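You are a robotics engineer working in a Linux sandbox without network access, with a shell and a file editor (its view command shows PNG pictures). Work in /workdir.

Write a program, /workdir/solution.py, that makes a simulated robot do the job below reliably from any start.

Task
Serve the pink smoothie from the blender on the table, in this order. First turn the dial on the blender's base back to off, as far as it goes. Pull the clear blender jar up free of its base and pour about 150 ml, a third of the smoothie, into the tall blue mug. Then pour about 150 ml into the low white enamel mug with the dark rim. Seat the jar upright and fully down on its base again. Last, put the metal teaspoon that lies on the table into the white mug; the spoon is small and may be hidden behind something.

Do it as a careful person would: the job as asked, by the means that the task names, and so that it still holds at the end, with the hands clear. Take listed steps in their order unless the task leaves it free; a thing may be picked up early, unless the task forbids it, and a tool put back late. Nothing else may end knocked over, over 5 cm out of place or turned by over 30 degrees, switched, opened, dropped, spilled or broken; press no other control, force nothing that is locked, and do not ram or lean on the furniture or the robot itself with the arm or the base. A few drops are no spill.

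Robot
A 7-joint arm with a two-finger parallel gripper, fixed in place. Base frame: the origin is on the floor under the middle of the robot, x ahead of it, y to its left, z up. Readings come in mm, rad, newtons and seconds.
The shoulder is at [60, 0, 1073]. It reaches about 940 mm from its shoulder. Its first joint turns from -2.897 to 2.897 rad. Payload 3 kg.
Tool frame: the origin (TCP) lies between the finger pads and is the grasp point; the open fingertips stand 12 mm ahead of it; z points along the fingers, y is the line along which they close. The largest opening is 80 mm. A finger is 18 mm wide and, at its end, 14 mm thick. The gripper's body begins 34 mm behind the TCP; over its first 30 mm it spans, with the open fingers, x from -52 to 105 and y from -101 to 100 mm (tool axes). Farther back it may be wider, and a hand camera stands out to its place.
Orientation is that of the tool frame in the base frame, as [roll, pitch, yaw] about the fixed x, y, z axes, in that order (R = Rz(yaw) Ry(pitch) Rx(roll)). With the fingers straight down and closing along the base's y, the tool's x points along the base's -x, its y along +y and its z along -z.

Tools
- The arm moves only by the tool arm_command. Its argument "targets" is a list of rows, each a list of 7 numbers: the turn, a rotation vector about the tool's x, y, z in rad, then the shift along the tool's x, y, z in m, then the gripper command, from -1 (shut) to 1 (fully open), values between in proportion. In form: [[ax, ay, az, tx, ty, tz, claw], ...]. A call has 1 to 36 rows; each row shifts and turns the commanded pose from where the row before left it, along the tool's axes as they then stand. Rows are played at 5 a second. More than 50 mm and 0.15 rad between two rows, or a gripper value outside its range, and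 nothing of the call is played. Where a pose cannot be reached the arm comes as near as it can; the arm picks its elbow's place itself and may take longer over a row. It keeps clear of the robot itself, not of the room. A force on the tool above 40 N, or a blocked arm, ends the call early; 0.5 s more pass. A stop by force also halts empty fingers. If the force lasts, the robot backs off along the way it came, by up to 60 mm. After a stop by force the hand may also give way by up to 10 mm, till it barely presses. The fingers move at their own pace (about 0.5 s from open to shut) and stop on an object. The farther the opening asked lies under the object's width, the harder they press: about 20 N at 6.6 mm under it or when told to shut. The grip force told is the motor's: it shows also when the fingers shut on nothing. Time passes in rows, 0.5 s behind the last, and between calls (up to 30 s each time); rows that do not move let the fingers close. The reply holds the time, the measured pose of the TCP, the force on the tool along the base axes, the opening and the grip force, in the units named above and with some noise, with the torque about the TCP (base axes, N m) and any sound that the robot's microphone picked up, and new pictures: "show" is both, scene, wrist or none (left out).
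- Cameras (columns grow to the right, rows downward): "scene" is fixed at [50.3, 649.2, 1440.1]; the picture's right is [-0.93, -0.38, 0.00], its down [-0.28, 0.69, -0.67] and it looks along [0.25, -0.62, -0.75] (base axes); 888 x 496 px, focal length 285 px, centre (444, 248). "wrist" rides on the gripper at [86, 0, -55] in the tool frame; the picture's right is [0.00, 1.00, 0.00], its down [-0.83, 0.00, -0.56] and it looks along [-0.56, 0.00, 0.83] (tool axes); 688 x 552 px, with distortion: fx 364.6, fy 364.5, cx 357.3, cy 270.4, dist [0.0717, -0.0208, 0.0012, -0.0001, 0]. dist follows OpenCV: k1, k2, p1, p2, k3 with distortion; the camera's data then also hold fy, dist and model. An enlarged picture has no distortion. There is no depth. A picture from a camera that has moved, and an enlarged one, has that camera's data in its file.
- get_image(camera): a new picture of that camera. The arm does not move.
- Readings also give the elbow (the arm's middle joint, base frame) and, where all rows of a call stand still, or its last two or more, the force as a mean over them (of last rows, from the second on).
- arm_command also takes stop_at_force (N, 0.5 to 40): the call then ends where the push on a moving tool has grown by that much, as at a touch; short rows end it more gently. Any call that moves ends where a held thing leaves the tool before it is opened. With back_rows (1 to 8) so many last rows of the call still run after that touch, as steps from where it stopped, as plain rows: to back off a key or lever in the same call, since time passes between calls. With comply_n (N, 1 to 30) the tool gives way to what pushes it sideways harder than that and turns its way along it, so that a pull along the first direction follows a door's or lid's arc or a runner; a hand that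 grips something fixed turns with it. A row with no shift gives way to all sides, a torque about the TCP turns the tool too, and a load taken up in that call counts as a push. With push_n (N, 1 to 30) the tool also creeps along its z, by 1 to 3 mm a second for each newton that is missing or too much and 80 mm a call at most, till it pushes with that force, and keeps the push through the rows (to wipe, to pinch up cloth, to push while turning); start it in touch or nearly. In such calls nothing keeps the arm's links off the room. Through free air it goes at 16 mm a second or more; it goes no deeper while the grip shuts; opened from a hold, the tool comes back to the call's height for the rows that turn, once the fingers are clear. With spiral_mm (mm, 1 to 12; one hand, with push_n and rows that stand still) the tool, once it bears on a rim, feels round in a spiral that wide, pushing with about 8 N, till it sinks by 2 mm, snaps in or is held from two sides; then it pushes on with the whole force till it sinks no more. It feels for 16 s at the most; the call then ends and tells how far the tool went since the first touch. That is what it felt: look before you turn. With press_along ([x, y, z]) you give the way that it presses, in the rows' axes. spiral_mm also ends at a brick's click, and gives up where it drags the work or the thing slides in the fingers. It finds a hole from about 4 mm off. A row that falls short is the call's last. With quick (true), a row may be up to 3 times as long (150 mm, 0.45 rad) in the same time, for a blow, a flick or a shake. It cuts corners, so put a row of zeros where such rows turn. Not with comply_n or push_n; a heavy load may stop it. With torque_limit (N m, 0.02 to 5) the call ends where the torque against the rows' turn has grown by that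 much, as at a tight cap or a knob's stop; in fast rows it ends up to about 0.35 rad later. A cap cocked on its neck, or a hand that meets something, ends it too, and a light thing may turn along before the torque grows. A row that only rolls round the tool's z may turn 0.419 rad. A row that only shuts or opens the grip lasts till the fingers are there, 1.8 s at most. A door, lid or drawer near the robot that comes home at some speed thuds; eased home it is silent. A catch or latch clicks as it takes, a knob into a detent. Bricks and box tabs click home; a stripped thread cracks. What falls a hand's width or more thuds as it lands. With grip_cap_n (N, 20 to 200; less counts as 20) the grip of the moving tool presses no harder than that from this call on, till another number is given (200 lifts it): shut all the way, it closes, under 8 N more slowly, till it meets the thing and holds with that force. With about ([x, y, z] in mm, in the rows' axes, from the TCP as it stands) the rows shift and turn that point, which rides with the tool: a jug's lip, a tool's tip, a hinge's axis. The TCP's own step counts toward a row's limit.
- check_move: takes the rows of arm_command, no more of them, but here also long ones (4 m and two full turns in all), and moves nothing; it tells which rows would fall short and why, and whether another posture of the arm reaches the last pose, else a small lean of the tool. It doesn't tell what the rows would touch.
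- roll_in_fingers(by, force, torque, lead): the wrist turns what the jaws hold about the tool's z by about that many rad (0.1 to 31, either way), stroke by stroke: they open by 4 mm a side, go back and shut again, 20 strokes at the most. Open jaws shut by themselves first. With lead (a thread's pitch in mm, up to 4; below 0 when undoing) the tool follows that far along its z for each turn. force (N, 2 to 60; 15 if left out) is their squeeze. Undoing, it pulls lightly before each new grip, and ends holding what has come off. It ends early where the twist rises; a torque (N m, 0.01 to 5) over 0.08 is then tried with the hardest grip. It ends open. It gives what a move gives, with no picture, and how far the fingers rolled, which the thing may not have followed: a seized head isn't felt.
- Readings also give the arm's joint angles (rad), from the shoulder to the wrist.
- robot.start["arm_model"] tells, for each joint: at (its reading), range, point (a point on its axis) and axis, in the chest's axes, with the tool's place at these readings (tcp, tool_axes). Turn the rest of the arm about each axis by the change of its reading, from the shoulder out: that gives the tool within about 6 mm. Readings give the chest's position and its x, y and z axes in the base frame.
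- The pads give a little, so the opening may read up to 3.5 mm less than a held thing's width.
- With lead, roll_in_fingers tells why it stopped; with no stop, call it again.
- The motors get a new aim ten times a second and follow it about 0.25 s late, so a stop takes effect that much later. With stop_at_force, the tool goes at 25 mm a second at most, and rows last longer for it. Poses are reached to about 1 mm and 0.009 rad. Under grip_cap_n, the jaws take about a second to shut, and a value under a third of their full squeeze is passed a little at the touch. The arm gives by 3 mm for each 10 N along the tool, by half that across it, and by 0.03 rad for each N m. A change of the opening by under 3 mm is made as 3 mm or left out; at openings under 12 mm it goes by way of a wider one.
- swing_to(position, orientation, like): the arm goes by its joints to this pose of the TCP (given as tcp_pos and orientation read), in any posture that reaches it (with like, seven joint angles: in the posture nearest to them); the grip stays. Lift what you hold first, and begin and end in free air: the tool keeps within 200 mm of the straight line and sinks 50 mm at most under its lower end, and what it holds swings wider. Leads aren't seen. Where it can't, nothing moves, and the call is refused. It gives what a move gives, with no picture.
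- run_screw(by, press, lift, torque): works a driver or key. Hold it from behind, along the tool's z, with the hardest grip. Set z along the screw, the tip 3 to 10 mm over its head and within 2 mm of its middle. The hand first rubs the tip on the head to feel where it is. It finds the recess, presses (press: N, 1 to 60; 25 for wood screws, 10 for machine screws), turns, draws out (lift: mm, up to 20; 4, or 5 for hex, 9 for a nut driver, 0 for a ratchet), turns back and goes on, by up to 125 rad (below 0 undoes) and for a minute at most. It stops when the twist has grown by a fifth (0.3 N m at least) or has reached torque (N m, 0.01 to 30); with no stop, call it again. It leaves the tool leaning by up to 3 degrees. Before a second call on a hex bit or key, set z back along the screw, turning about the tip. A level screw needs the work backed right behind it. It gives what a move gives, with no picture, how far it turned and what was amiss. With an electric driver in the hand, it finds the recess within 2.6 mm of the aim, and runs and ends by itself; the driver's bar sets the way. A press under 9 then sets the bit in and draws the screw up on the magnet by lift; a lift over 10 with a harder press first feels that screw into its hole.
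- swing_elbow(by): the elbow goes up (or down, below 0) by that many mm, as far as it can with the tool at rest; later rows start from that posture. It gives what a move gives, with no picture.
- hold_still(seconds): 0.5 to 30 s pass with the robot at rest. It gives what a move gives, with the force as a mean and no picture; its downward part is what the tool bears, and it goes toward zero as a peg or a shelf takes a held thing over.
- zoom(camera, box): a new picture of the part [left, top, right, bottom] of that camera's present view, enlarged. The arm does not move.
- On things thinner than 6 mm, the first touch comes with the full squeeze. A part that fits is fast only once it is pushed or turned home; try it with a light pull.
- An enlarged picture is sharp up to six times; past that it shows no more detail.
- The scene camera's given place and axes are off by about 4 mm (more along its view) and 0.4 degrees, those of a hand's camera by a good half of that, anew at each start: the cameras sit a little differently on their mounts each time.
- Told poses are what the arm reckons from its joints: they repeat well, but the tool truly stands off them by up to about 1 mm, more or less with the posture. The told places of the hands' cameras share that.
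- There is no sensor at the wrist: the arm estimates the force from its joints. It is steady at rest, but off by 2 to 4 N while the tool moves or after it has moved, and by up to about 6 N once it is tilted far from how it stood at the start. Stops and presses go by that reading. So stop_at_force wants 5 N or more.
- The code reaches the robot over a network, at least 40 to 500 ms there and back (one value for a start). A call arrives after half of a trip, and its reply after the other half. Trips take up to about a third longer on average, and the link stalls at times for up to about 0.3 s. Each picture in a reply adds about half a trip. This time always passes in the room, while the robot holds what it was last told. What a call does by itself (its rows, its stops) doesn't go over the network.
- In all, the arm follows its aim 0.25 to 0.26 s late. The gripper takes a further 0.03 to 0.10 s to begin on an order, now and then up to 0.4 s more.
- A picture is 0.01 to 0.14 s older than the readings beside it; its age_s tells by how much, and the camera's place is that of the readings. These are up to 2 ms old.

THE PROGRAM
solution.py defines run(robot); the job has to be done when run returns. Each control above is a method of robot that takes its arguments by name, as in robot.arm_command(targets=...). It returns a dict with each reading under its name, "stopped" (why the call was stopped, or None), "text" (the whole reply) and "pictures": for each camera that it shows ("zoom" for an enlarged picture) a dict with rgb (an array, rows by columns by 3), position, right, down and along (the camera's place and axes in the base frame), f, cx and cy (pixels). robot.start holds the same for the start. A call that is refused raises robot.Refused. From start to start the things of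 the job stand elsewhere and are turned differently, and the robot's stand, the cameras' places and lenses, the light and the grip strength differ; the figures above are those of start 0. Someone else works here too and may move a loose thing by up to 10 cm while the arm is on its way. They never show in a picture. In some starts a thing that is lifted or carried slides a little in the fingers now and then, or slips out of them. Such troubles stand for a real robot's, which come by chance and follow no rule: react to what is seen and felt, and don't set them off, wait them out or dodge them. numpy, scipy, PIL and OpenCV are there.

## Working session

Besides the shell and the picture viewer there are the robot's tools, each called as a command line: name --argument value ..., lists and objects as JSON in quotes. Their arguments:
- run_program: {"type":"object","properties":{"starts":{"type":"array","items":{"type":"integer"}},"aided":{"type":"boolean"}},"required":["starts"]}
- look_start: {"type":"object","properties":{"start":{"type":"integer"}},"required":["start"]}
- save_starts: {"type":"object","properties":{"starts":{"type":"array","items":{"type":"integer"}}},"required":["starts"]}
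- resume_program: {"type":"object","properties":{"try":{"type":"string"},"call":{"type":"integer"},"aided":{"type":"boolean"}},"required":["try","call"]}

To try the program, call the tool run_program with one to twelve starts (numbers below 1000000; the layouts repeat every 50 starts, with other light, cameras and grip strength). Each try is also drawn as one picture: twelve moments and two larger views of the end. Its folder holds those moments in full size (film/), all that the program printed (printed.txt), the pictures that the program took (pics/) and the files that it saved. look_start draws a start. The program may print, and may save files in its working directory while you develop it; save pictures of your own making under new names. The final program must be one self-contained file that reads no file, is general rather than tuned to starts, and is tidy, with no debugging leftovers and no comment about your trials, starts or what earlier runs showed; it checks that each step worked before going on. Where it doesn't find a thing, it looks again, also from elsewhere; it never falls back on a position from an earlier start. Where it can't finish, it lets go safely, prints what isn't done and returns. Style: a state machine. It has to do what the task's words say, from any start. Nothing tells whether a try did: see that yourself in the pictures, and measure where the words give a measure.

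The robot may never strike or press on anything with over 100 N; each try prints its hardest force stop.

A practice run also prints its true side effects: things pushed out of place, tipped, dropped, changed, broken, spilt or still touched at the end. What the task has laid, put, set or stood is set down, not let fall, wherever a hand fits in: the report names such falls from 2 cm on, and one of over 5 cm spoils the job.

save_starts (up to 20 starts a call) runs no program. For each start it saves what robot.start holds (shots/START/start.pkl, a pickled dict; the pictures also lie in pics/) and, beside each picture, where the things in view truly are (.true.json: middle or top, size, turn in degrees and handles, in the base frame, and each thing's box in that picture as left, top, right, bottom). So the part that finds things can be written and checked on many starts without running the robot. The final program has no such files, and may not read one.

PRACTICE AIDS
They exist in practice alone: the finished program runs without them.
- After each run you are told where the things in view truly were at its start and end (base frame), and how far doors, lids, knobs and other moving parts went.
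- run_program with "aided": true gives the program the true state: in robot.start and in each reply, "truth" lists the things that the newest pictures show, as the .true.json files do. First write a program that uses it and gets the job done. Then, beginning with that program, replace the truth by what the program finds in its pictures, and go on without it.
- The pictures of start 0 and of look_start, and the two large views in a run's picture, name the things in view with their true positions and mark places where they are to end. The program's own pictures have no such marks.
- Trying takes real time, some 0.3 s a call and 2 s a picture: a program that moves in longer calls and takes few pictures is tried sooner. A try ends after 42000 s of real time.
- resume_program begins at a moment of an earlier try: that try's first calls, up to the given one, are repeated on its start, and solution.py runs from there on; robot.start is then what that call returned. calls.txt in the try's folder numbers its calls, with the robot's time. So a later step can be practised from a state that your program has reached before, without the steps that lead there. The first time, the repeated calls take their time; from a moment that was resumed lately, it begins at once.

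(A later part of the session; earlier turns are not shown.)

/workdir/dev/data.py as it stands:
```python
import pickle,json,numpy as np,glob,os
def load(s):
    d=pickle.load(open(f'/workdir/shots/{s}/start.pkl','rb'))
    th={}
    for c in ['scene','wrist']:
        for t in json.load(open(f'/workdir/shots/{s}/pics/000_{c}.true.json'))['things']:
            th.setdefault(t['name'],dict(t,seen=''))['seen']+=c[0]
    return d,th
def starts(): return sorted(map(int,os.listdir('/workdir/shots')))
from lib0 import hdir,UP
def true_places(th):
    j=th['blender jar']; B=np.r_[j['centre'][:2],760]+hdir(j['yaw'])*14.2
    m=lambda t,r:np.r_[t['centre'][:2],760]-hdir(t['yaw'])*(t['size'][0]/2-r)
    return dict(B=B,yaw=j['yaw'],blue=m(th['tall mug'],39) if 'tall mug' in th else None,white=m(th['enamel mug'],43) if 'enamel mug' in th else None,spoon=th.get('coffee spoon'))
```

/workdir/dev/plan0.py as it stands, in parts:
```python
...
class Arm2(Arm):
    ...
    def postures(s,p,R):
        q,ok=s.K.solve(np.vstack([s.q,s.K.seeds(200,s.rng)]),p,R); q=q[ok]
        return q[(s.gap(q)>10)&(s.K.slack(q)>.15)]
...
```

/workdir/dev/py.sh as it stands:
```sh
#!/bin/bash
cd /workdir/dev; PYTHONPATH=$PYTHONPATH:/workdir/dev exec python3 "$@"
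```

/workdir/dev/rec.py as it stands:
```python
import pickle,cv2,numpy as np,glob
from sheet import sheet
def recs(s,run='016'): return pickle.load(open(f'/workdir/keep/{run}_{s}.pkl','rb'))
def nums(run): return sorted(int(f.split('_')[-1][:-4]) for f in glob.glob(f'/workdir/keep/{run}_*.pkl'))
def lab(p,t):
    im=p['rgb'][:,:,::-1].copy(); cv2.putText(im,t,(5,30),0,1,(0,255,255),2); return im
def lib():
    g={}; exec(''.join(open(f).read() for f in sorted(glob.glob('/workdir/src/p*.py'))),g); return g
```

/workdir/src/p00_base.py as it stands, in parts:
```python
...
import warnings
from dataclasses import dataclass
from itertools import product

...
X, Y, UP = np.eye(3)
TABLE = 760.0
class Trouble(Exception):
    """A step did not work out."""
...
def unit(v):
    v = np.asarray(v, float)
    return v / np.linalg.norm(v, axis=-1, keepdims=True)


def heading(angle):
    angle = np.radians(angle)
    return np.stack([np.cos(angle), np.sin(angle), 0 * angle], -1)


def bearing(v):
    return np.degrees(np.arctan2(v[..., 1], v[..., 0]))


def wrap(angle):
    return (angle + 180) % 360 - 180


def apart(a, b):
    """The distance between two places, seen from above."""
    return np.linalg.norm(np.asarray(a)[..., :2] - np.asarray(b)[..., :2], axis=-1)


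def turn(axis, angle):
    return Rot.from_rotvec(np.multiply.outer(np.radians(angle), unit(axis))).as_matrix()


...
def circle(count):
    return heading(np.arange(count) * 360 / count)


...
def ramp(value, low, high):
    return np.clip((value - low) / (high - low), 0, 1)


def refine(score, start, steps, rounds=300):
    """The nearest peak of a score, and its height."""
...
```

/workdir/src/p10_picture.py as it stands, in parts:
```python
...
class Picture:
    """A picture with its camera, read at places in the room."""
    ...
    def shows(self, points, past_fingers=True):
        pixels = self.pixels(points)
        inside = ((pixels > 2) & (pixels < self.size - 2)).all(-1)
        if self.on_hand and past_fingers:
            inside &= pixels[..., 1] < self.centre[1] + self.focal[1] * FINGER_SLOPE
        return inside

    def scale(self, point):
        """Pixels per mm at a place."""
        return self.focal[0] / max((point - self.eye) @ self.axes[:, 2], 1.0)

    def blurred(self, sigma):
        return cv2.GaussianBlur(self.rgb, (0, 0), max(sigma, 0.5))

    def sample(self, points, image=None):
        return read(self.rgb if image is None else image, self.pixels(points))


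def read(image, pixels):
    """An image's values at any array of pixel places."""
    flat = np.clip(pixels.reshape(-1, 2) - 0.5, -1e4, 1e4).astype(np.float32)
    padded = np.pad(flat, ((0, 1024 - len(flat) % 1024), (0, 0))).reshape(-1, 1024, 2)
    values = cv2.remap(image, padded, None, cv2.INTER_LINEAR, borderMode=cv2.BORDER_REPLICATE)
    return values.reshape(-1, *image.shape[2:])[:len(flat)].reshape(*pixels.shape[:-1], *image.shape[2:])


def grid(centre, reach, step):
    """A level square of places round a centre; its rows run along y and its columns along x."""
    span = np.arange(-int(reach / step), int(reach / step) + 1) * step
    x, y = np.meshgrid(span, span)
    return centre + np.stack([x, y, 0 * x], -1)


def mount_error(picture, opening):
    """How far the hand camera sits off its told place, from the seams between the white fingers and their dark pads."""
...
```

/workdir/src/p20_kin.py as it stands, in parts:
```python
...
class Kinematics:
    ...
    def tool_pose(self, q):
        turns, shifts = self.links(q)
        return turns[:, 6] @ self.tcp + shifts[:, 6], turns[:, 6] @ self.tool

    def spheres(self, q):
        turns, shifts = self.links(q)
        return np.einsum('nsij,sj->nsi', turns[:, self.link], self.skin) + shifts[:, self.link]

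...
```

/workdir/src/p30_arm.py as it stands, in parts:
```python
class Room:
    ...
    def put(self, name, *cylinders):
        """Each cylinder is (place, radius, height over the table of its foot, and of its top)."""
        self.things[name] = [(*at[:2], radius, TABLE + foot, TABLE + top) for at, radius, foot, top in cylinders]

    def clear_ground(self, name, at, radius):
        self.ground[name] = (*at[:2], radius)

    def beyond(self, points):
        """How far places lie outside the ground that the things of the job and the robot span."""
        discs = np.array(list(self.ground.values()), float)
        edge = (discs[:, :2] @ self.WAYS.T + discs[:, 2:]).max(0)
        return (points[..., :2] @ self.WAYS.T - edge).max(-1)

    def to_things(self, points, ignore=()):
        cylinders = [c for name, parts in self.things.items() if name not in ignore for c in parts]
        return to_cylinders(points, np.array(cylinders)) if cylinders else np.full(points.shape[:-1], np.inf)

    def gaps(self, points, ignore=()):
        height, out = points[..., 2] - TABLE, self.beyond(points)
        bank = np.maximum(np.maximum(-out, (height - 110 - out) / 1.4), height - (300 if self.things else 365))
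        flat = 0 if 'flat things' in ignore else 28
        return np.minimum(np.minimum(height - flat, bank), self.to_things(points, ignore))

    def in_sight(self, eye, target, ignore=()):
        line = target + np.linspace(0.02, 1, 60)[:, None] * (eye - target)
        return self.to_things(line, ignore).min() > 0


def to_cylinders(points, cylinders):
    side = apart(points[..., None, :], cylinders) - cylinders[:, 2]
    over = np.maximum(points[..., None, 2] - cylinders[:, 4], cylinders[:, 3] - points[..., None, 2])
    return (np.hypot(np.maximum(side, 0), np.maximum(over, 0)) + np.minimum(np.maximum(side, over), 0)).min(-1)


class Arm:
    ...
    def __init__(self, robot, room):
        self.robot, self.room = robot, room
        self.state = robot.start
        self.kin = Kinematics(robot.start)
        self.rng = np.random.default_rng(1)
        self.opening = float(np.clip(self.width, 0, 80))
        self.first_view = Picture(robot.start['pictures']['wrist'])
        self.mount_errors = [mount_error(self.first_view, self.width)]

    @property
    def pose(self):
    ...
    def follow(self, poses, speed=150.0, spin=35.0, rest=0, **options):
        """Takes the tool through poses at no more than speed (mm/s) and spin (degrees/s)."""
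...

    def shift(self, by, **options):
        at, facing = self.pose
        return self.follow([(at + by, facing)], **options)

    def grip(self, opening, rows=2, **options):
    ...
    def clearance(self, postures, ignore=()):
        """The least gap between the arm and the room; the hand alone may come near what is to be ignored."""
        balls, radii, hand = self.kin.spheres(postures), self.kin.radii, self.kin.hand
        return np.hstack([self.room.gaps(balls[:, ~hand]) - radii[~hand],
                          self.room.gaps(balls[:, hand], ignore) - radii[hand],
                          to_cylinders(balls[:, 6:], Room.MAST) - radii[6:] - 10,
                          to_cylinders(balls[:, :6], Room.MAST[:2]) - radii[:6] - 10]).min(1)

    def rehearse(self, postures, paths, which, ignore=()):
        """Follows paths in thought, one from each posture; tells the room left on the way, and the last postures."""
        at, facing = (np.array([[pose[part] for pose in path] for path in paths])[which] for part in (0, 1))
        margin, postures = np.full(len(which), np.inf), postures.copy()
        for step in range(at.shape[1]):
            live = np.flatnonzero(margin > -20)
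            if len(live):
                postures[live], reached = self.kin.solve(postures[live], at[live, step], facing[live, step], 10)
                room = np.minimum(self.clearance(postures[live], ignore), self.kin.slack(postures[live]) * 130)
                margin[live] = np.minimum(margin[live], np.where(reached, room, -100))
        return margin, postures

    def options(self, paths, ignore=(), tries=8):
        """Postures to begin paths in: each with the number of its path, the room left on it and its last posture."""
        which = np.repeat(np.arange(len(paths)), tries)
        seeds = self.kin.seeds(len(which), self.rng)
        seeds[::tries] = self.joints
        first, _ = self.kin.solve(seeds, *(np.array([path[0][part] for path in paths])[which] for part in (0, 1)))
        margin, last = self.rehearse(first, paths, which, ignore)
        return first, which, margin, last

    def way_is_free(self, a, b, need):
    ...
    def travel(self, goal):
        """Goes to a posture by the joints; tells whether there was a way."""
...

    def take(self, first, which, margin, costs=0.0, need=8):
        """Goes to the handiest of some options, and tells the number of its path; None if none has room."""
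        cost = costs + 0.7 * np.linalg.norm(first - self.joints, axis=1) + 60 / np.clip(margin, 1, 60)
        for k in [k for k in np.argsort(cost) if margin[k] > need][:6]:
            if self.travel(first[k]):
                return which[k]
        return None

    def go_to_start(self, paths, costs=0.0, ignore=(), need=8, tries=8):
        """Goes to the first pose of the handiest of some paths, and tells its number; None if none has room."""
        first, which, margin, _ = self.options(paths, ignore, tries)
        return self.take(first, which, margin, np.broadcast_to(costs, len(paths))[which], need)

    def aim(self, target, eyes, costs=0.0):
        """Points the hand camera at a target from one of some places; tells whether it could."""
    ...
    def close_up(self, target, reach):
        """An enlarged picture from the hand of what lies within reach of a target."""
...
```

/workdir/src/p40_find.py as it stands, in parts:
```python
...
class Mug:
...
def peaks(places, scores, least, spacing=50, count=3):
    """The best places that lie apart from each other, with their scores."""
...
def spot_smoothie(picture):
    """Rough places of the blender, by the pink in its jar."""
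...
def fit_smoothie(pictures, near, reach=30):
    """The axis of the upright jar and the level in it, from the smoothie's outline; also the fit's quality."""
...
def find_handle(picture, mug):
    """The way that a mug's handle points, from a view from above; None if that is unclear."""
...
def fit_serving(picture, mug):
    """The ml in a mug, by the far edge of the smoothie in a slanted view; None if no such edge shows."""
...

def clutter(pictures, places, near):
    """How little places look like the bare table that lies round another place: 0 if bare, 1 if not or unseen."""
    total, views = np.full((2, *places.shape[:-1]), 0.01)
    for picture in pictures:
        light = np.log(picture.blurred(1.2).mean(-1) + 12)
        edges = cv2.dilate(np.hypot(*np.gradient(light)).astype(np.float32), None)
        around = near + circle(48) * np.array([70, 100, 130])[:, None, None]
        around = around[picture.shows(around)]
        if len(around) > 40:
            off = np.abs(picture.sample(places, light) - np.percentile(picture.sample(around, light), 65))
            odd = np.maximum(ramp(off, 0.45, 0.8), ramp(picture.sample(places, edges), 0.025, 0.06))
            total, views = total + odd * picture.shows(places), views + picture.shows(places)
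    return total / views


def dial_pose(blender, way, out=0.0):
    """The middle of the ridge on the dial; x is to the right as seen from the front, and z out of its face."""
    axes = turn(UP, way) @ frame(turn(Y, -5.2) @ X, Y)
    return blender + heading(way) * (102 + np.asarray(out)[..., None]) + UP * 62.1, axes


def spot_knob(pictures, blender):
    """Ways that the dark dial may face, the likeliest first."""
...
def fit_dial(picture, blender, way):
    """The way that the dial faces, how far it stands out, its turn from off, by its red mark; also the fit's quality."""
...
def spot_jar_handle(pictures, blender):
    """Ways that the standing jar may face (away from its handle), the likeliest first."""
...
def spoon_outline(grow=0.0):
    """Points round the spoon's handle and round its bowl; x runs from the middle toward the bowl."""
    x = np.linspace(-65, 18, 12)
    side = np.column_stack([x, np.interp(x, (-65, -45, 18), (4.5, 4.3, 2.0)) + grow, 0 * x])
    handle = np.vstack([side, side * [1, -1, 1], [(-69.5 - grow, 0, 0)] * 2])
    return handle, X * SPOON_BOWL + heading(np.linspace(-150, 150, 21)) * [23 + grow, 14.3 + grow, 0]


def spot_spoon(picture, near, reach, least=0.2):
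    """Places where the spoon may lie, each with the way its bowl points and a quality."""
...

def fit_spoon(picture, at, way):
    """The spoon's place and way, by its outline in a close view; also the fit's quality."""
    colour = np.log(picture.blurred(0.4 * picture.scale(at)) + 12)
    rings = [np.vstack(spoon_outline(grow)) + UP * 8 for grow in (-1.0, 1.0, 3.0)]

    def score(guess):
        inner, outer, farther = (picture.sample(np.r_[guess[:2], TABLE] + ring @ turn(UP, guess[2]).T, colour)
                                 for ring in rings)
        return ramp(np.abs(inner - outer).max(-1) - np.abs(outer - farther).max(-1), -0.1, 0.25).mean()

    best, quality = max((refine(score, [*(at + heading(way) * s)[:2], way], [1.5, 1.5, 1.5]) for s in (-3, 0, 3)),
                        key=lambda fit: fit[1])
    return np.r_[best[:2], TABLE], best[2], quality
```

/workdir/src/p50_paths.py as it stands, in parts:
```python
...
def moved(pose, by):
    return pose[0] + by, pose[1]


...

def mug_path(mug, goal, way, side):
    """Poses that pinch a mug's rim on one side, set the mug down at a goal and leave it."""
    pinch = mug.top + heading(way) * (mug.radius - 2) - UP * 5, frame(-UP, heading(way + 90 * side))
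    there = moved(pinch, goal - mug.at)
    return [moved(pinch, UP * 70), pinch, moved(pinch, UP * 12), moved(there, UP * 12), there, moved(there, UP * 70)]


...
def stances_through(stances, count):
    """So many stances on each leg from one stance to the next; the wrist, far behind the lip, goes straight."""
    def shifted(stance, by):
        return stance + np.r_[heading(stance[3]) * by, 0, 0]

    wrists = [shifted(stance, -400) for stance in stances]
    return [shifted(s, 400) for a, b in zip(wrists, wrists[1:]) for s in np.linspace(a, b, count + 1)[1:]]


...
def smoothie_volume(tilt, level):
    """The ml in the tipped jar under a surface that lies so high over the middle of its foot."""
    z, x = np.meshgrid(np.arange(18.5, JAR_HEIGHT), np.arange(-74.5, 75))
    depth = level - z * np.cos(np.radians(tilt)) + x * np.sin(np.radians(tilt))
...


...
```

```bash
cd /workdir; python3 - <<'E'
s=open('src/p00_base.py').read()
s=s.replace('''from dataclasses import dataclass
''','''from collections import Counter
from contextlib import contextmanager
from dataclasses import dataclass
from enum import Enum, auto
''')
open('src/p00_base.py','w').write(s)

s=open('src/p30_arm.py').read()
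s=s.replace('''    def beyond(self, points):''','''    @contextmanager
    def without(self, name):
        parts = self.things.pop(name, [])
        try:
            yield
        finally:
            self.things[name] = parts

    def beyond(self, points):''')
s=s.replace('''    def in_sight(self, eye, target, ignore=()):
        line = target + np.linspace(0.02, 1, 60)[:, None] * (eye - target)
        return self.to_things(line, ignore).min() > 0
''','''    def in_sight(self, eye, targets, ignore=()):
        return np.all([self.to_things(targets + share * (eye - targets), ignore) > 0
                       for share in np.linspace(0.01, 0.8, 30)], 0)
''')
s=s.replace('''        self.mount_errors = [mount_error(self.first_view, self.width)]
''','''        self.mount_errors = [mount_error(self.first_view, self.width)]
        self.load = np.zeros((0, 4))  # spheres round what the hand holds, in the tool's frame
''')
s=s.replace('''        """The least gap between the arm and the room; the hand alone may come near what is to be ignored."""
        balls, radii, hand = self.kin.spheres(postures), self.kin.radii, self.kin.hand
        return np.hstack([self.room.gaps(balls[:, ~hand]) - radii[~hand],
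                          self.room.gaps(balls[:, hand], ignore) - radii[hand],
''','''        """The least gap between the arm and the room; only the hand and its load may come near what is ignored."""
        balls, radii, hand = self.kin.spheres(postures), self.kin.radii, self.kin.hand
        at, facing = self.kin.tool_pose(postures)
        load = at[:, None] + self.load[:, :3] @ facing.transpose(0, 2, 1)
        return np.hstack([self.room.gaps(balls[:, ~hand]) - radii[~hand],
                          self.room.gaps(balls[:, hand], ignore) - radii[hand],
                          self.room.gaps(load, (*ignore, 'flat things')) - self.load[:, 3],
''')
s=s.replace('''tells the room left on the way, and the last postures."""''','''tells the room left on each, and its postures."""''')
s=s.replace('''        margin, postures = np.full(len(which), np.inf), postures.copy()
''','''        margin, postures, traces = np.full(len(which), np.inf), postures.copy(), []
''')
s=s.replace('''                margin[live] = np.minimum(margin[live], np.where(reached, room, -100))
        return margin, postures
''','''                margin[live] = np.minimum(margin[live], np.where(reached, room, -100))
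            traces.append(postures.copy())
        return margin, np.stack(traces, 1)
''')
s=s.replace('''        """Postures to begin paths in: each with the number of its path, the room left on it and its last posture."""''','''        """Ways to follow some paths: the number of the path, the room left on it and the postures along it."""''')
s=s.replace('''        margin, last = self.rehearse(first, paths, which, ignore)
        return first, which, margin, last
''','''        return which, *self.rehearse(first, paths, which, ignore)
''')
s=s.replace('''    def take(self, first, which, margin, costs=0.0, need=8):
        """Goes to the handiest of some options, and tells the number of its path; None if none has room."""
        cost = costs + 0.7 * np.linalg.norm(first - self.joints, axis=1) + 60 / np.clip(margin, 1, 60)
        for k in [k for k in np.argsort(cost) if margin[k] > need][:6]:
            if self.travel(first[k]):
''','''    def take(self, which, margin, traces, costs=0.0, need=8):
        """Goes to the start of the handiest of some options, and tells the number of its path; None if none has room."""
        cost = costs + 0.7 * np.linalg.norm(traces[:, 0] - self.joints, axis=1) + 60 / np.clip(margin, 1, 60)
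        for k in [k for k in np.argsort(cost) if margin[k] > need][:6]:
            if self.travel(traces[k, 0]):
''')
s=s.replace('''        first, which, margin, _ = self.options(paths, ignore, tries)
        return self.take(first, which, margin, np.broadcast_to(costs, len(paths))[which], need)
''','''        which, margin, traces = self.options(paths, ignore, tries)
        return self.take(which, margin, traces, np.broadcast_to(costs, len(paths))[which], need)
''')
s=s.replace('''    def shift(self, by, **options):
        at, facing = self.pose
        return self.follow([(at + by, facing)], **options)
''','''    def move(self, poses, **options):
        """Follows poses that should be free."""
        stopped = self.follow(poses, **options)
        if stopped:
            raise Trouble(stopped)
''')
open('src/p30_arm.py','w').write(s)

s=open('src/p40_find.py').read()
a=s.index('def clutter'); b=s.index('def dial_pose')
s=s[:a]+'''def clutter(pictures, room, places, near):
    """How little places look like the bare table that lies round another place: 0 if bare, 1 if not or unseen."""
    total, views = np.full((2, *places.shape[:-1]), 0.01)
    for picture in pictures:
        light = np.log(picture.blurred(1.2).mean(-1) + 12)
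        edges = cv2.dilate(np.hypot(*np.gradient(light)).astype(np.float32), None)
        around = near + circle(48) * np.array([70, 100, 130])[:, None, None]
        around = around[picture.shows(around)]
        if len(around) > 40:
            off = np.abs(picture.sample(places, light) - np.percentile(picture.sample(around, light), 65))
            odd = np.maximum(ramp(off, 0.45, 0.8), ramp(picture.sample(places, edges), 0.025, 0.06))
            seen = picture.shows(places) & room.in_sight(picture.eye, places, margin=5)
            total, views = total + odd * seen, views + seen
    return total / views


'''+s[b:]
open('src/p40_find.py','w').write(s)
s=open('src/p30_arm.py').read()
s=s.replace('''    def in_sight(self, eye, targets, ignore=()):
        return np.all([self.to_things(targets + share * (eye - targets), ignore) > 0
''','''    def in_sight(self, eye, targets, ignore=(), margin=0):
        return np.all([self.to_things(targets + share * (eye - targets), ignore) > margin
''')
open('src/p30_arm.py','w').write(s)

s=open('src/p50_paths.py').read()
s=s.replace('''    wrists = [shifted(stance, -400) for stance in stances]
''','''    stances = np.array(stances)
    stances[:, 3] = np.unwrap(stances[:, 3], period=360)
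    wrists = [shifted(stance, -400) for stance in stances]
''')
s=s.replace('''def mug_path(mug, goal, way, side):''','''def mug_path(mug, goal, way, side, lift):''').replace("moved(pinch, UP * 12), moved(there, UP * 12)","moved(pinch, UP * lift), moved(there, UP * lift)")
open('src/p50_paths.py','w').write(s)
E
cat > src/p60_look.py <<'E'

# ---------------------------------------------------------------- looking round

class Table:
    """What is known of the things on the table, and the looks that tell it."""

    def __init__(self, arm):
        self.arm, self.room = arm, arm.room
        self.blender = None  # the foot of its axis
        self.smoothie = None  # ml in the jar
        self.knobs = []  # ways that the dial may face
        self.dial, self.dial_angle = None, None
        self.jar_way = None
        self.blue = Mug('blue', height=125, radius=39, bore=34.3, floor=5, handle_width=10)
        self.white = Mug('white', height=80, radius=43, bore=39, floor=3, handle_width=12.6)
        self.mugs = self.blue, self.white
        self.spoon = None  # its middle, and the way its bowl points
        self.views = []

    @property
    def front(self):
        """The way from the blender to the robot."""
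        return bearing(-self.blender)

    def note_blender(self, dial_way):
        at = self.blender
        self.room.put('blender', *[(at + heading(dial_way + k) * 50, 48, 0, 62) for k in (45, 135, 225, 315)],
                      (at, 83, 0, 85), (at, 72, 0, 108), (at, 65, 0, 156), (at + heading(dial_way) * 86, 20, 40, 82))
        self.room.clear_ground('blender', at, 95)
        self.room.clear_ground('dial', at + heading(dial_way) * 150, 110)

    def note_jar(self, way):
        at, self.jar_way = self.blender, way
        self.room.put('jar', (at, 66, SEAT, 300), (at, 75, 300, SEAT + JAR_HEIGHT), (at - heading(way) * 90, 25, 180, 340))
        self.room.clear_ground('jar', at - heading(way) * 400, 300)

    def note_mug(self, mug):
        handle = (mug.at, 78) if mug.handle is None else (mug.at + heading(mug.handle) * 58, 20)
        self.room.put(mug.name, (mug.at, mug.radius + 1, 0, mug.height), (*handle, 0, mug.height - 10))
        self.room.clear_ground(mug.name, mug.at, 90)

    def blender_guesses(self):
        """Rough places of the blender: first from where the arm stands, then from a sweep round the robot."""
        def spotted(pictures):
            found = sorted((f for p in pictures for f in spot_smoothie(p)), key=lambda f: -f[1])
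            return [at for at, quality in found if quality > 0.6 and apart(at, UP) < 950][:2]

        yield from spotted([self.arm.picture('scene'), self.arm.picture()])
        for way in (45, -10, 100, -65, 150, -120):
            eyes = [heading(way) * out + UP * (TABLE + 620) for out in (400, 480)]
            if self.arm.aim(heading(way) * 650 + UP * (TABLE + 185), eyes):
                yield from spotted([self.arm.picture()])

    def look_at_blender(self, near, sides):
        """Takes the measure of the blender and its jar from some sides; tells whether it is there."""
        views = []
        for side in sides:
            eyes = [near + heading(bearing(-near) + side + d) * 300 + UP * 520 for d in (0, -15, 15)]
            if self.arm.aim(near + UP * 190, eyes, (0, 1, 1)):
                views.append(self.arm.close_up(near + UP * 190, 210))
                found = [at for at, _ in spot_smoothie(views[-1]) if apart(at, near) < 130]
                if not found:
                    return False
                near = found[0]
        if len(views) < 2:
            return False
        at, level, quality = fit_smoothie(views, near, 45)
        knobs, jar_ways = spot_knob(views, at), spot_jar_handle(views, at)
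        if quality < 0.25 or not knobs:
            return False
        self.blender, self.smoothie, self.knobs = at, smoothie_volume(0, level), knobs
        self.note_blender(knobs[0])
        self.note_jar(jar_ways[0][0])
        return True

    def overviews(self, sides, out):
        views = []
        for side in sides:
            spot = self.blender + heading(self.front + side) * out
            if self.arm.aim(spot, [spot + UP * 570 + heading(self.front) * s for s in (1, 60, 120)], (0, 0.5, 1)):
                views.append(self.arm.picture())
        return views

    def search(self, spot, examine):
        """Looks closely at the likeliest places in the last overviews, then in new ones, then in wider ones."""
        for sides, out in ((None, 0), ((0, -65, 65), 220), ((0, -45, 45, -95, 95, -140, 140), 320)):
            if sides:
                self.views = self.overviews(sides, out)
            found = [(f[0], f[-1]) for view in self.views for f in spot(view)]
            likely = peaks(np.array([at for at, _ in found]), np.array([q for _, q in found]), 0.0, 60)
            if any(examine(at) for at, _ in likely):
                return True
        return False

    def look_down(self, target, height):
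        """Sets the camera over a target, or as nearly over it as there is room."""
        eyes = np.vstack([heading(self.front), circle(6) * 70, circle(6) * 130]) + target + UP * height
        return self.arm.aim(target, list(eyes), np.repeat((0, 2, 4), (1, 6, 6)))

    def spot_mug(self, picture, mug, near, reach, least, tinted=False):
        """Sightings of a mug that leave room for the blender and the other mug."""
        others = [other.at for other in self.mugs if other is not mug and other.at is not None]
        return [(at, quality) for at, quality in spot_mug(picture, mug, near, reach, least, tinted)
                if apart(at, self.blender) > 110 and all(apart(at, other) > 60 for other in others)]

    def look_at_mug(self, mug, near):
        """Takes the measure of a mug from above; tells whether it stands near a place."""
        for _ in range(3):
            if not self.look_down(near + UP * mug.height, 280):
                return False
            wide = self.arm.picture()
            found = self.spot_mug(wide, mug, near, 130, 0.4)
            if not found:
                return False
            near, aimed = found[0][0], near
            if apart(near, aimed) < 30:
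                close = self.arm.close_up(near + UP * mug.height, 95)
                found = self.spot_mug(close, mug, near, 12, 0.45)
                if not found:
                    return False
                same = mug.at is not None and apart(mug.at, found[0][0]) < 8
                mug.at = found[0][0]
                handle = find_handle(close, mug)
                mug.handle = mug.handle if handle is None and same else handle
                self.note_mug(mug)
                self.last_view = wide
                return True
        return False

    def find_mug(self, mug):
        if mug.at is not None and self.look_at_mug(mug, mug.at):
            return
        if not self.search(lambda view: self.spot_mug(view, mug, self.blender, 520, 0.25),
                           lambda at: self.look_at_mug(mug, at)):
            raise Trouble(f'the {mug.name} mug is not in sight')

    def measure_serving(self, mug):
        """The ml in a mug, from a slanted view; None if that is unclear."""
        slant = 0.55 * 2 * mug.bore / (mug.height - 40)
        eyes = [mug.top + unit(UP + way * min(slant, 0.7)) * 270 for way in circle(12)]
        eyes = [eye for eye in eyes if self.room.in_sight(eye, mug.top, (mug.name,), 40)]
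        if not self.arm.aim(mug.top, eyes):
            return None
        picture = self.arm.close_up(mug.top, 70)
        found = self.spot_mug(picture, mug, mug.at, 12, 0.4)
        return fit_serving(picture, replace(mug, at=found[0][0])) if found else None

    def read_dial(self):
        """Finds the dial's pose and how far it stands from off."""
        for way in self.knobs:
            at = dial_pose(self.blender, way)[0]
            eyes = [(at + turn(heading(way + side - 90), rise) @ heading(way + side) * 340,
                     abs(side) / 20 + abs(rise - 45) / 15) for side in range(-70, 71, 10) for rise in (40, 50, 60, 70)]
            eyes = [eye for eye in eyes if self.room.in_sight(eye[0], at + heading(way) * 6, margin=1)]
            eyes = sorted(eyes, key=lambda eye: eye[1])[:10]
            if eyes and self.arm.aim(at, *zip(*eyes)):
                way, out, angle, quality = fit_dial(self.arm.close_up(at, 60), self.blender, way)
                if quality > 0.5:
                    self.knobs, self.dial, self.dial_angle = [way], dial_pose(self.blender, way, out), angle
                    self.note_blender(way)
                    return
        raise Trouble('the dial is not in sight')

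    def parking_places(self, mug, arm_spheres):
        """Bare places for a mug that are clear of the arm at work, the best first, each with the lift it takes."""
        self.find_mug(mug)
        places = grid(mug.at, 280, 4)
        odd = clutter(self.views + [self.last_view], self.room, places, mug.at).astype(np.float32)
        odd[apart(places, mug.at) < mug.radius + 8] = 0
        disc = cv2.getStructuringElement(cv2.MORPH_ELLIPSE, (25, 25)).astype(np.float32)
        under = cv2.filter2D(odd, -1, disc / disc.sum())
        goals = grid(mug.at, 220, 8).reshape(-1, 3)
        ways = mug.at + np.linspace(0.2, 1, 9)[:, None, None] * (goals - mug.at)
        on_way = read(under, (ways - places[0, 0])[..., :2] / 4 + 0.5)
        parts = np.array(self.room.things[mug.name])
        shifted = (goals - mug.at) * [1, 1, 0]
        clear = (to_cylinders(arm_spheres[:, :3] - shifted[:, None], parts) - arm_spheres[:, 3]).min(1)
        with self.room.without(mug.name):
            free = np.min([self.room.to_things(ways - mug.at + [x, y, TABLE + 50]) - r for x, y, r, *_ in parts], (0, 1))
        cost = apart(goals, mug.at) + 2000 * on_way[-1] + 300 * on_way.max(0) + 600 / np.clip(free, 1, 30)
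        fit = (clear > 24) & (free > 2) & (on_way[-1] < 0.1)
        return [(goal, 12 if on_way[:, apart(goals, goal).argmin()].max() < 0.08 else 19)
                for goal, _ in peaks(goals[fit], -cost[fit], -np.inf, 40)]

    def look_at_spoon(self, near):
        """Takes the measure of the spoon from above; tells whether it lies near a place."""
        if not self.look_down(near, 330):
            return False
        found = spot_spoon(self.arm.close_up(near, 170), near, 170, 0.35)
        for at, way, _ in found[:2]:
            at, way, quality = fit_spoon(self.arm.close_up(at, 95), at, way)
            if quality > 0.55:
                self.spoon = at, way
                self.room.clear_ground('spoon', at, 200)
                return True
        return False

    def find_spoon(self):
        if self.spoon and self.look_at_spoon(self.spoon[0]):
            return
        middle = self.blender + heading(self.front) * 100
        if not self.search(lambda view: spot_spoon(view, middle, 420), self.look_at_spoon):
            raise Trouble('the spoon is not in sight')

E
sed -i 's/^from dataclasses import dataclass$/from dataclasses import dataclass, replace/' src/p00_base.py
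sed -i 's/^        self.views = \[\]$/        self.views, self.last_view = [], None/' src/p60_look.py
cat > dev/v12.py <<'E'
from rec import *
import time
globals().update(lib())
from data import true_places
np.set_printoptions(suppress=True,precision=1,linewidth=200)
for s in nums('017'):
    D={t:(p,T) for t,p,T in recs(s,'017')}; T=D['scene'][1]; L=true_places(T); E=mount_error(Picture(D['over0'][0]),80)
    P=lambda t:Picture(D[t][0],True,E); o=f'{s:2d}'; c=np.r_[L['spoon']['centre'][:2],760]
    for t in ('spoon','white','blue'):
        f=spot_spoon(P(t),c if t=='spoon' else L[t],170,.25); o+=f'\n  {t} '
        for at,w,q in f:
            a2,w2,q2=fit_spoon(P('spoonz' if apart(at,c)<20 and t=='spoon' else t),at,w); o+=f' | {apart(at,c):.0f}/{q:.2f} -> {apart(a2,c):.1f} {wrap(w2-L["spoon"]["yaw"]):.1f} {q2:.2f}'
    print(o)
E
dev/py.sh v12.py
```

```text
 1
  spoon  | 5/0.90 -> 0.7 0.4 0.87 | 200/0.59 -> 199.5 -91.8 0.39 | 139/0.49 -> 137.2 112.7 0.40
  white  | 225/0.44 -> 224.3 77.0 0.43 | 249/0.41 -> 249.4 -34.4 0.41 | 339/0.39 -> 340.5 -153.0 0.33
  blue  | 13/0.64 -> 14.5 2.2 0.42 | 249/0.52 -> 251.2 -158.6 0.33 | 102/0.47 -> 96.9 129.2 0.47
 2
  spoon  | 0/0.69 -> 0.7 0.4 0.82 | 94/0.45 -> 95.5 52.7 0.45 | 130/0.41 -> 134.3 179.3 0.36
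  white  | 245/0.41 -> 245.9 64.1 0.50 | 312/0.35 -> 313.5 -84.1 0.41 | 397/0.33 -> 395.7 -148.7 0.49
  blue  | 56/0.37 -> 52.4 32.3 0.31 | 193/0.37 -> 191.5 -143.6 0.38 | 233/0.30 -> 228.5 -144.6 0.42
 3
  spoon  | 5/0.82 -> 0.4 -0.2 0.83 | 193/0.38 -> 189.8 55.9 0.32 | 66/0.36 -> 61.0 2.6 0.42
  white  | 230/0.43 -> 233.7 63.8 0.42 | 186/0.41 -> 184.0 105.3 0.48 | 130/0.37 -> 133.9 -140.9 0.50
  blue  | 353/0.49 -> 356.4 -16.0 0.30 | 405/0.47 -> 405.1 -125.4 0.41 | 212/0.39 -> 210.9 -47.3 0.41
 4
  spoon  | 10/0.79 -> 2.4 -0.3 0.90 | 218/0.38 -> 217.5 86.5 0.39 | 83/0.36 -> 85.4 79.9 0.53
  white  | 492/0.41 -> 492.1 -165.5 0.44 | 554/0.39 -> 552.4 -166.9 0.46 | 496/0.35 -> 500.1 77.7 0.46
  blue  | 360/0.49 -> 361.8 -156.4 0.33 | 388/0.46 -> 391.2 -98.5 0.42 | 199/0.39 -> 196.5 -21.9 0.43
 5
  spoon  | 2/0.79 -> 1.9 -0.5 0.83 | 150/0.57 -> 148.5 151.1 0.41 | 170/0.42 -> 176.5 -43.6 0.44
  white  | 28/0.49 -> 20.9 -2.1 0.50 | 179/0.42 -> 177.4 -171.8 0.46 | 255/0.36 -> 261.9 147.9 0.48
  blue  | 242/0.36 -> 241.5 87.0 0.44 | 248/0.28 -> 248.2 42.3 0.52 | 149/0.28 -> 152.1 -38.4 0.46
 7
  spoon  | 3/0.79 -> 1.4 -0.2 0.82 | 158/0.46 -> 157.3 -175.5 0.45 | 202/0.37 -> 200.5 -27.8 0.37
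  white  | 367/0.45 -> 365.2 -76.4 0.38 | 381/0.38 -> 384.1 -76.6 0.43 | 379/0.36 -> 384.2 12.2 0.48
  blue  | 412/0.57 -> 410.8 107.5 0.31 | 342/0.55 -> 341.2 -80.5 0.38 | 293/0.45 -> 293.3 126.6 0.46
11
  spoon  | 3/0.87 -> 1.7 -0.3 0.81 | 164/0.47 -> 163.7 -171.2 0.44 | 79/0.39 -> 80.1 -100.0 0.39
  white  | 171/0.52 -> 172.2 171.7 0.40 | 295/0.35 -> 295.2 -79.1 0.45 | 375/0.33 -> 375.4 -69.7 0.33
  blue  | 4/0.78 -> 2.4 -1.1 0.70 | 96/0.58 -> 95.3 -156.1 0.54 | 248/0.51 -> 246.2 -92.3 0.36
12
  spoon  | 6/0.87 -> 2.8 -1.1 0.61 | 128/0.56 -> 127.0 108.5 0.41 | 152/0.46 -> 150.2 88.1 0.42
  white  | 5/0.84 -> 1.7 -2.2 0.62 | 125/0.50 -> 127.6 107.4 0.42 | 291/0.40 -> 286.4 -89.5 0.52
  blue  | 5/0.90 -> 5.9 -1.6 0.47 | 130/0.41 -> 133.6 102.1 0.44 | 156/0.36 -> 154.5 57.9 0.49
13
  spoon  | 9/0.63 -> 6.1 2.2 0.55 | 152/0.54 -> 149.8 -101.6 0.42 | 80/0.43 -> 81.2 11.4 0.32
  white  | 322/0.48 -> 319.5 3.2 0.39 | 345/0.38 -> 343.6 112.8 0.44 | 375/0.33 -> 374.6 68.1 0.57
  blue  | 373/0.47 -> 369.7 70.6 0.48 | 370/0.43 -> 366.2 -6.0 0.37 | 228/0.43 -> 227.2 -128.2 0.41
19
  spoon  | 2/0.85 -> 5.1 1.7 0.59 | 141/0.49 -> 140.8 -168.8 0.41 | 184/0.38 -> 182.6 -8.5 0.35
  white  | 149/0.46 -> 147.3 171.3 0.36 | 349/0.37 -> 347.7 -68.7 0.32 | 200/0.35 -> 199.7 -81.7 0.40
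  blue  | 315/0.40 -> 312.7 97.8 0.30 | 238/0.37 -> 239.9 94.3 0.42 | 259/0.35 -> 259.1 -77.1 0.43
22
  spoon  | 0/0.67 -> 0.9 0.9 0.81 | 170/0.52 -> 173.8 -67.8 0.46 | 199/0.47 -> 190.7 31.2 0.36
  white  | 106/0.54 -> 106.2 42.9 0.44 | 115/0.39 -> 113.0 -61.2 0.35 | 179/0.39 -> 177.9 76.3 0.45
  blue  | 341/0.53 -> 339.4 -41.1 0.38 | 371/0.47 -> 370.9 118.9 0.42 | 280/0.43 -> 279.1 -154.7 0.44
29
  spoon  | 2/0.71 -> 0.9 0.3 0.82 | 139/0.52 -> 139.0 58.3 0.41 | 199/0.37 -> 197.3 -161.7 0.46
  white  | 342/0.51 -> 342.7 151.9 0.46 | 258/0.35 -> 258.0 146.3 0.47 | 298/0.34 -> 293.5 -105.8 0.43
  blue  | 198/0.47 -> 198.6 -132.3 0.36 | 328/0.45 -> 327.0 -31.7 0.31 | 318/0.36 -> 319.4 33.8 0.38
```

```bash
cd /workdir; python3 - <<'E'
s=open('src/p40_find.py').read()
a=s.index('def fit_spoon')
s=s[:a]+'''def fit_spoon(picture, at, way):
    """The spoon's place and way, by its outline in a close view; also the fit's quality."""
    colour = np.log(picture.blurred(0.4 * picture.scale(at)) + 12)
    rings = [np.vstack(spoon_outline(grow)) + UP * (TABLE + 8) for grow in (-1.0, 1.0, 3.0)]

    def score(guess):
        middle, axes = (guess * [1, 1, 0])[..., None, :], turn(UP, -guess[..., 2])
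        inner, outer, farther = (picture.sample(middle + ring @ axes, colour) for ring in rings)
        return ramp(np.abs(inner - outer).max(-1) - np.abs(outer - farther).max(-1), -0.1, 0.25).mean(-1)

    shifts = np.array(list(product(np.arange(-16, 17, 2), np.arange(-7, 7.1), [0]))) @ turn(UP, -way)
    guesses = np.vstack([shifts + [*at[:2], way + spin] for spin in np.arange(-7, 7.1)])
    best, quality = refine(score, guesses[score(guesses).argmax()], [0.7] * 3)
    return np.r_[best[:2], TABLE], best[2], quality

'''
open('src/p40_find.py','w').write(s)
E
dev/py.sh v12.py | awk '{print}' | cut -c1-150; sed -i 's/if quality > 0.55:/if quality > 0.68:/' src/p60_look.py
```

```text
 1
  spoon  | 5/0.90 -> 0.5 0.3 0.86 | 200/0.59 -> 188.7 -99.0 0.43 | 139/0.49 -> 150.1 116.6 0.46
  white  | 225/0.44 -> 222.7 82.2 0.43 | 249/0.41 -> 239.4 -40.3 0.46 | 339/0.39 -> 341.0 -151.6 0.37
  blue  | 13/0.64 -> 1.1 0.9 0.62 | 249/0.52 -> 231.0 -161.9 0.43 | 102/0.47 -> 98.1 132.4 0.48
 2
  spoon  | 0/0.69 -> 0.7 0.4 0.82 | 94/0.45 -> 88.8 58.7 0.47 | 130/0.41 -> 117.2 169.5 0.40
  white  | 245/0.41 -> 246.0 64.2 0.50 | 312/0.35 -> 319.1 -90.8 0.47 | 397/0.33 -> 402.2 -148.2 0.53
  blue  | 56/0.37 -> 69.9 24.8 0.37 | 193/0.37 -> 191.2 -144.3 0.44 | 233/0.30 -> 217.6 -144.0 0.54
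 3
  spoon  | 5/0.82 -> 0.5 -0.0 0.83 | 193/0.38 -> 199.1 46.7 0.34 | 66/0.36 -> 53.9 5.8 0.44
  white  | 230/0.43 -> 239.3 72.1 0.44 | 186/0.41 -> 183.7 105.0 0.47 | 130/0.37 -> 135.2 -138.1 0.52
  blue  | 353/0.49 -> 365.8 -15.3 0.34 | 405/0.47 -> 399.4 -131.1 0.40 | 212/0.39 -> 221.8 -50.7 0.49
 4
  spoon  | 10/0.79 -> 2.4 -0.3 0.90 | 218/0.38 -> 226.6 91.6 0.47 | 83/0.36 -> 85.7 84.1 0.53
  white  | 492/0.41 -> 487.2 -170.5 0.46 | 554/0.39 -> 557.6 -169.9 0.53 | 496/0.35 -> 501.7 79.1 0.59
  blue  | 360/0.49 -> 349.7 -163.1 0.41 | 388/0.46 -> 396.4 -104.3 0.43 | 199/0.39 -> 202.9 -15.7 0.49
 5
  spoon  | 2/0.79 -> 2.0 -0.5 0.83 | 150/0.57 -> 153.4 158.9 0.46 | 170/0.42 -> 176.5 -43.9 0.44
  white  | 28/0.49 -> 13.6 -3.3 0.61 | 179/0.42 -> 182.1 -167.0 0.45 | 255/0.36 -> 250.9 141.7 0.51
  blue  | 242/0.36 -> 243.4 83.6 0.49 | 248/0.28 -> 251.1 47.1 0.51 | 149/0.28 -> 149.7 -44.7 0.57
 7
  spoon  | 3/0.79 -> 1.4 -0.2 0.82 | 158/0.46 -> 156.8 -175.2 0.46 | 202/0.37 -> 214.2 -25.4 0.45
  white  | 367/0.45 -> 370.2 -74.0 0.40 | 381/0.38 -> 383.3 -84.8 0.48 | 379/0.36 -> 387.6 9.0 0.48
  blue  | 412/0.57 -> 422.0 108.8 0.35 | 342/0.55 -> 348.5 -84.9 0.40 | 293/0.45 -> 293.3 128.6 0.51
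11
  spoon  | 3/0.87 -> 1.7 -0.3 0.81 | 164/0.47 -> 165.3 -172.5 0.45 | 79/0.39 -> 85.2 -102.6 0.44
  white  | 171/0.52 -> 178.4 176.9 0.46 | 295/0.35 -> 289.8 -78.9 0.45 | 375/0.33 -> 379.9 -73.7 0.33
  blue  | 4/0.78 -> 2.4 -1.0 0.70 | 96/0.58 -> 95.4 -156.0 0.54 | 248/0.51 -> 231.7 -86.8 0.44
12
  spoon  | 6/0.87 -> 2.0 -0.0 0.84 | 128/0.56 -> 132.9 116.9 0.47 | 152/0.46 -> 135.8 92.0 0.47
  white  | 5/0.84 -> 1.7 -2.2 0.62 | 125/0.50 -> 128.5 98.7 0.46 | 291/0.40 -> 276.9 -92.0 0.54
  blue  | 5/0.90 -> 1.9 1.8 0.66 | 130/0.41 -> 137.6 105.9 0.48 | 156/0.36 -> 155.2 57.3 0.49
13
  spoon  | 9/0.63 -> 1.9 0.7 0.81 | 152/0.54 -> 156.4 -106.2 0.48 | 80/0.43 -> 71.1 17.0 0.36
  white  | 322/0.48 -> 317.8 6.0 0.41 | 345/0.38 -> 334.9 105.1 0.50 | 375/0.33 -> 380.1 68.8 0.59
  blue  | 373/0.47 -> 371.5 71.8 0.51 | 370/0.43 -> 360.8 -0.1 0.40 | 228/0.43 -> 222.4 -123.1 0.46
19
  spoon  | 2/0.85 -> 1.2 -0.8 0.80 | 141/0.49 -> 149.1 -160.9 0.48 | 184/0.38 -> 181.0 -15.9 0.42
  white  | 149/0.46 -> 151.8 175.0 0.43 | 349/0.37 -> 333.7 -65.7 0.38 | 200/0.35 -> 195.2 -86.7 0.45
  blue  | 315/0.40 -> 300.5 98.1 0.36 | 238/0.37 -> 234.0 89.9 0.44 | 259/0.35 -> 249.8 -79.3 0.44
22
  spoon  | 0/0.67 -> 0.9 1.0 0.81 | 170/0.52 -> 165.1 -60.9 0.58 | 199/0.47 -> 208.2 29.6 0.49
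  white  | 106/0.54 -> 117.2 33.9 0.52 | 115/0.39 -> 115.6 -71.3 0.40 | 179/0.39 -> 189.2 83.2 0.46
  blue  | 341/0.53 -> 326.4 -37.8 0.41 | 371/0.47 -> 355.7 113.8 0.45 | 280/0.43 -> 279.3 -155.5 0.43
29
  spoon  | 2/0.71 -> 0.9 0.3 0.82 | 139/0.52 -> 148.1 54.0 0.44 | 199/0.37 -> 197.3 -161.8 0.46
  white  | 342/0.51 -> 338.9 154.6 0.50 | 258/0.35 -> 251.1 139.2 0.46 | 298/0.34 -> 293.6 -102.0 0.48
  blue  | 198/0.47 -> 208.2 -132.1 0.44 | 328/0.45 -> 317.9 -32.0 0.37 | 318/0.36 -> 308.3 41.3 0.47
```

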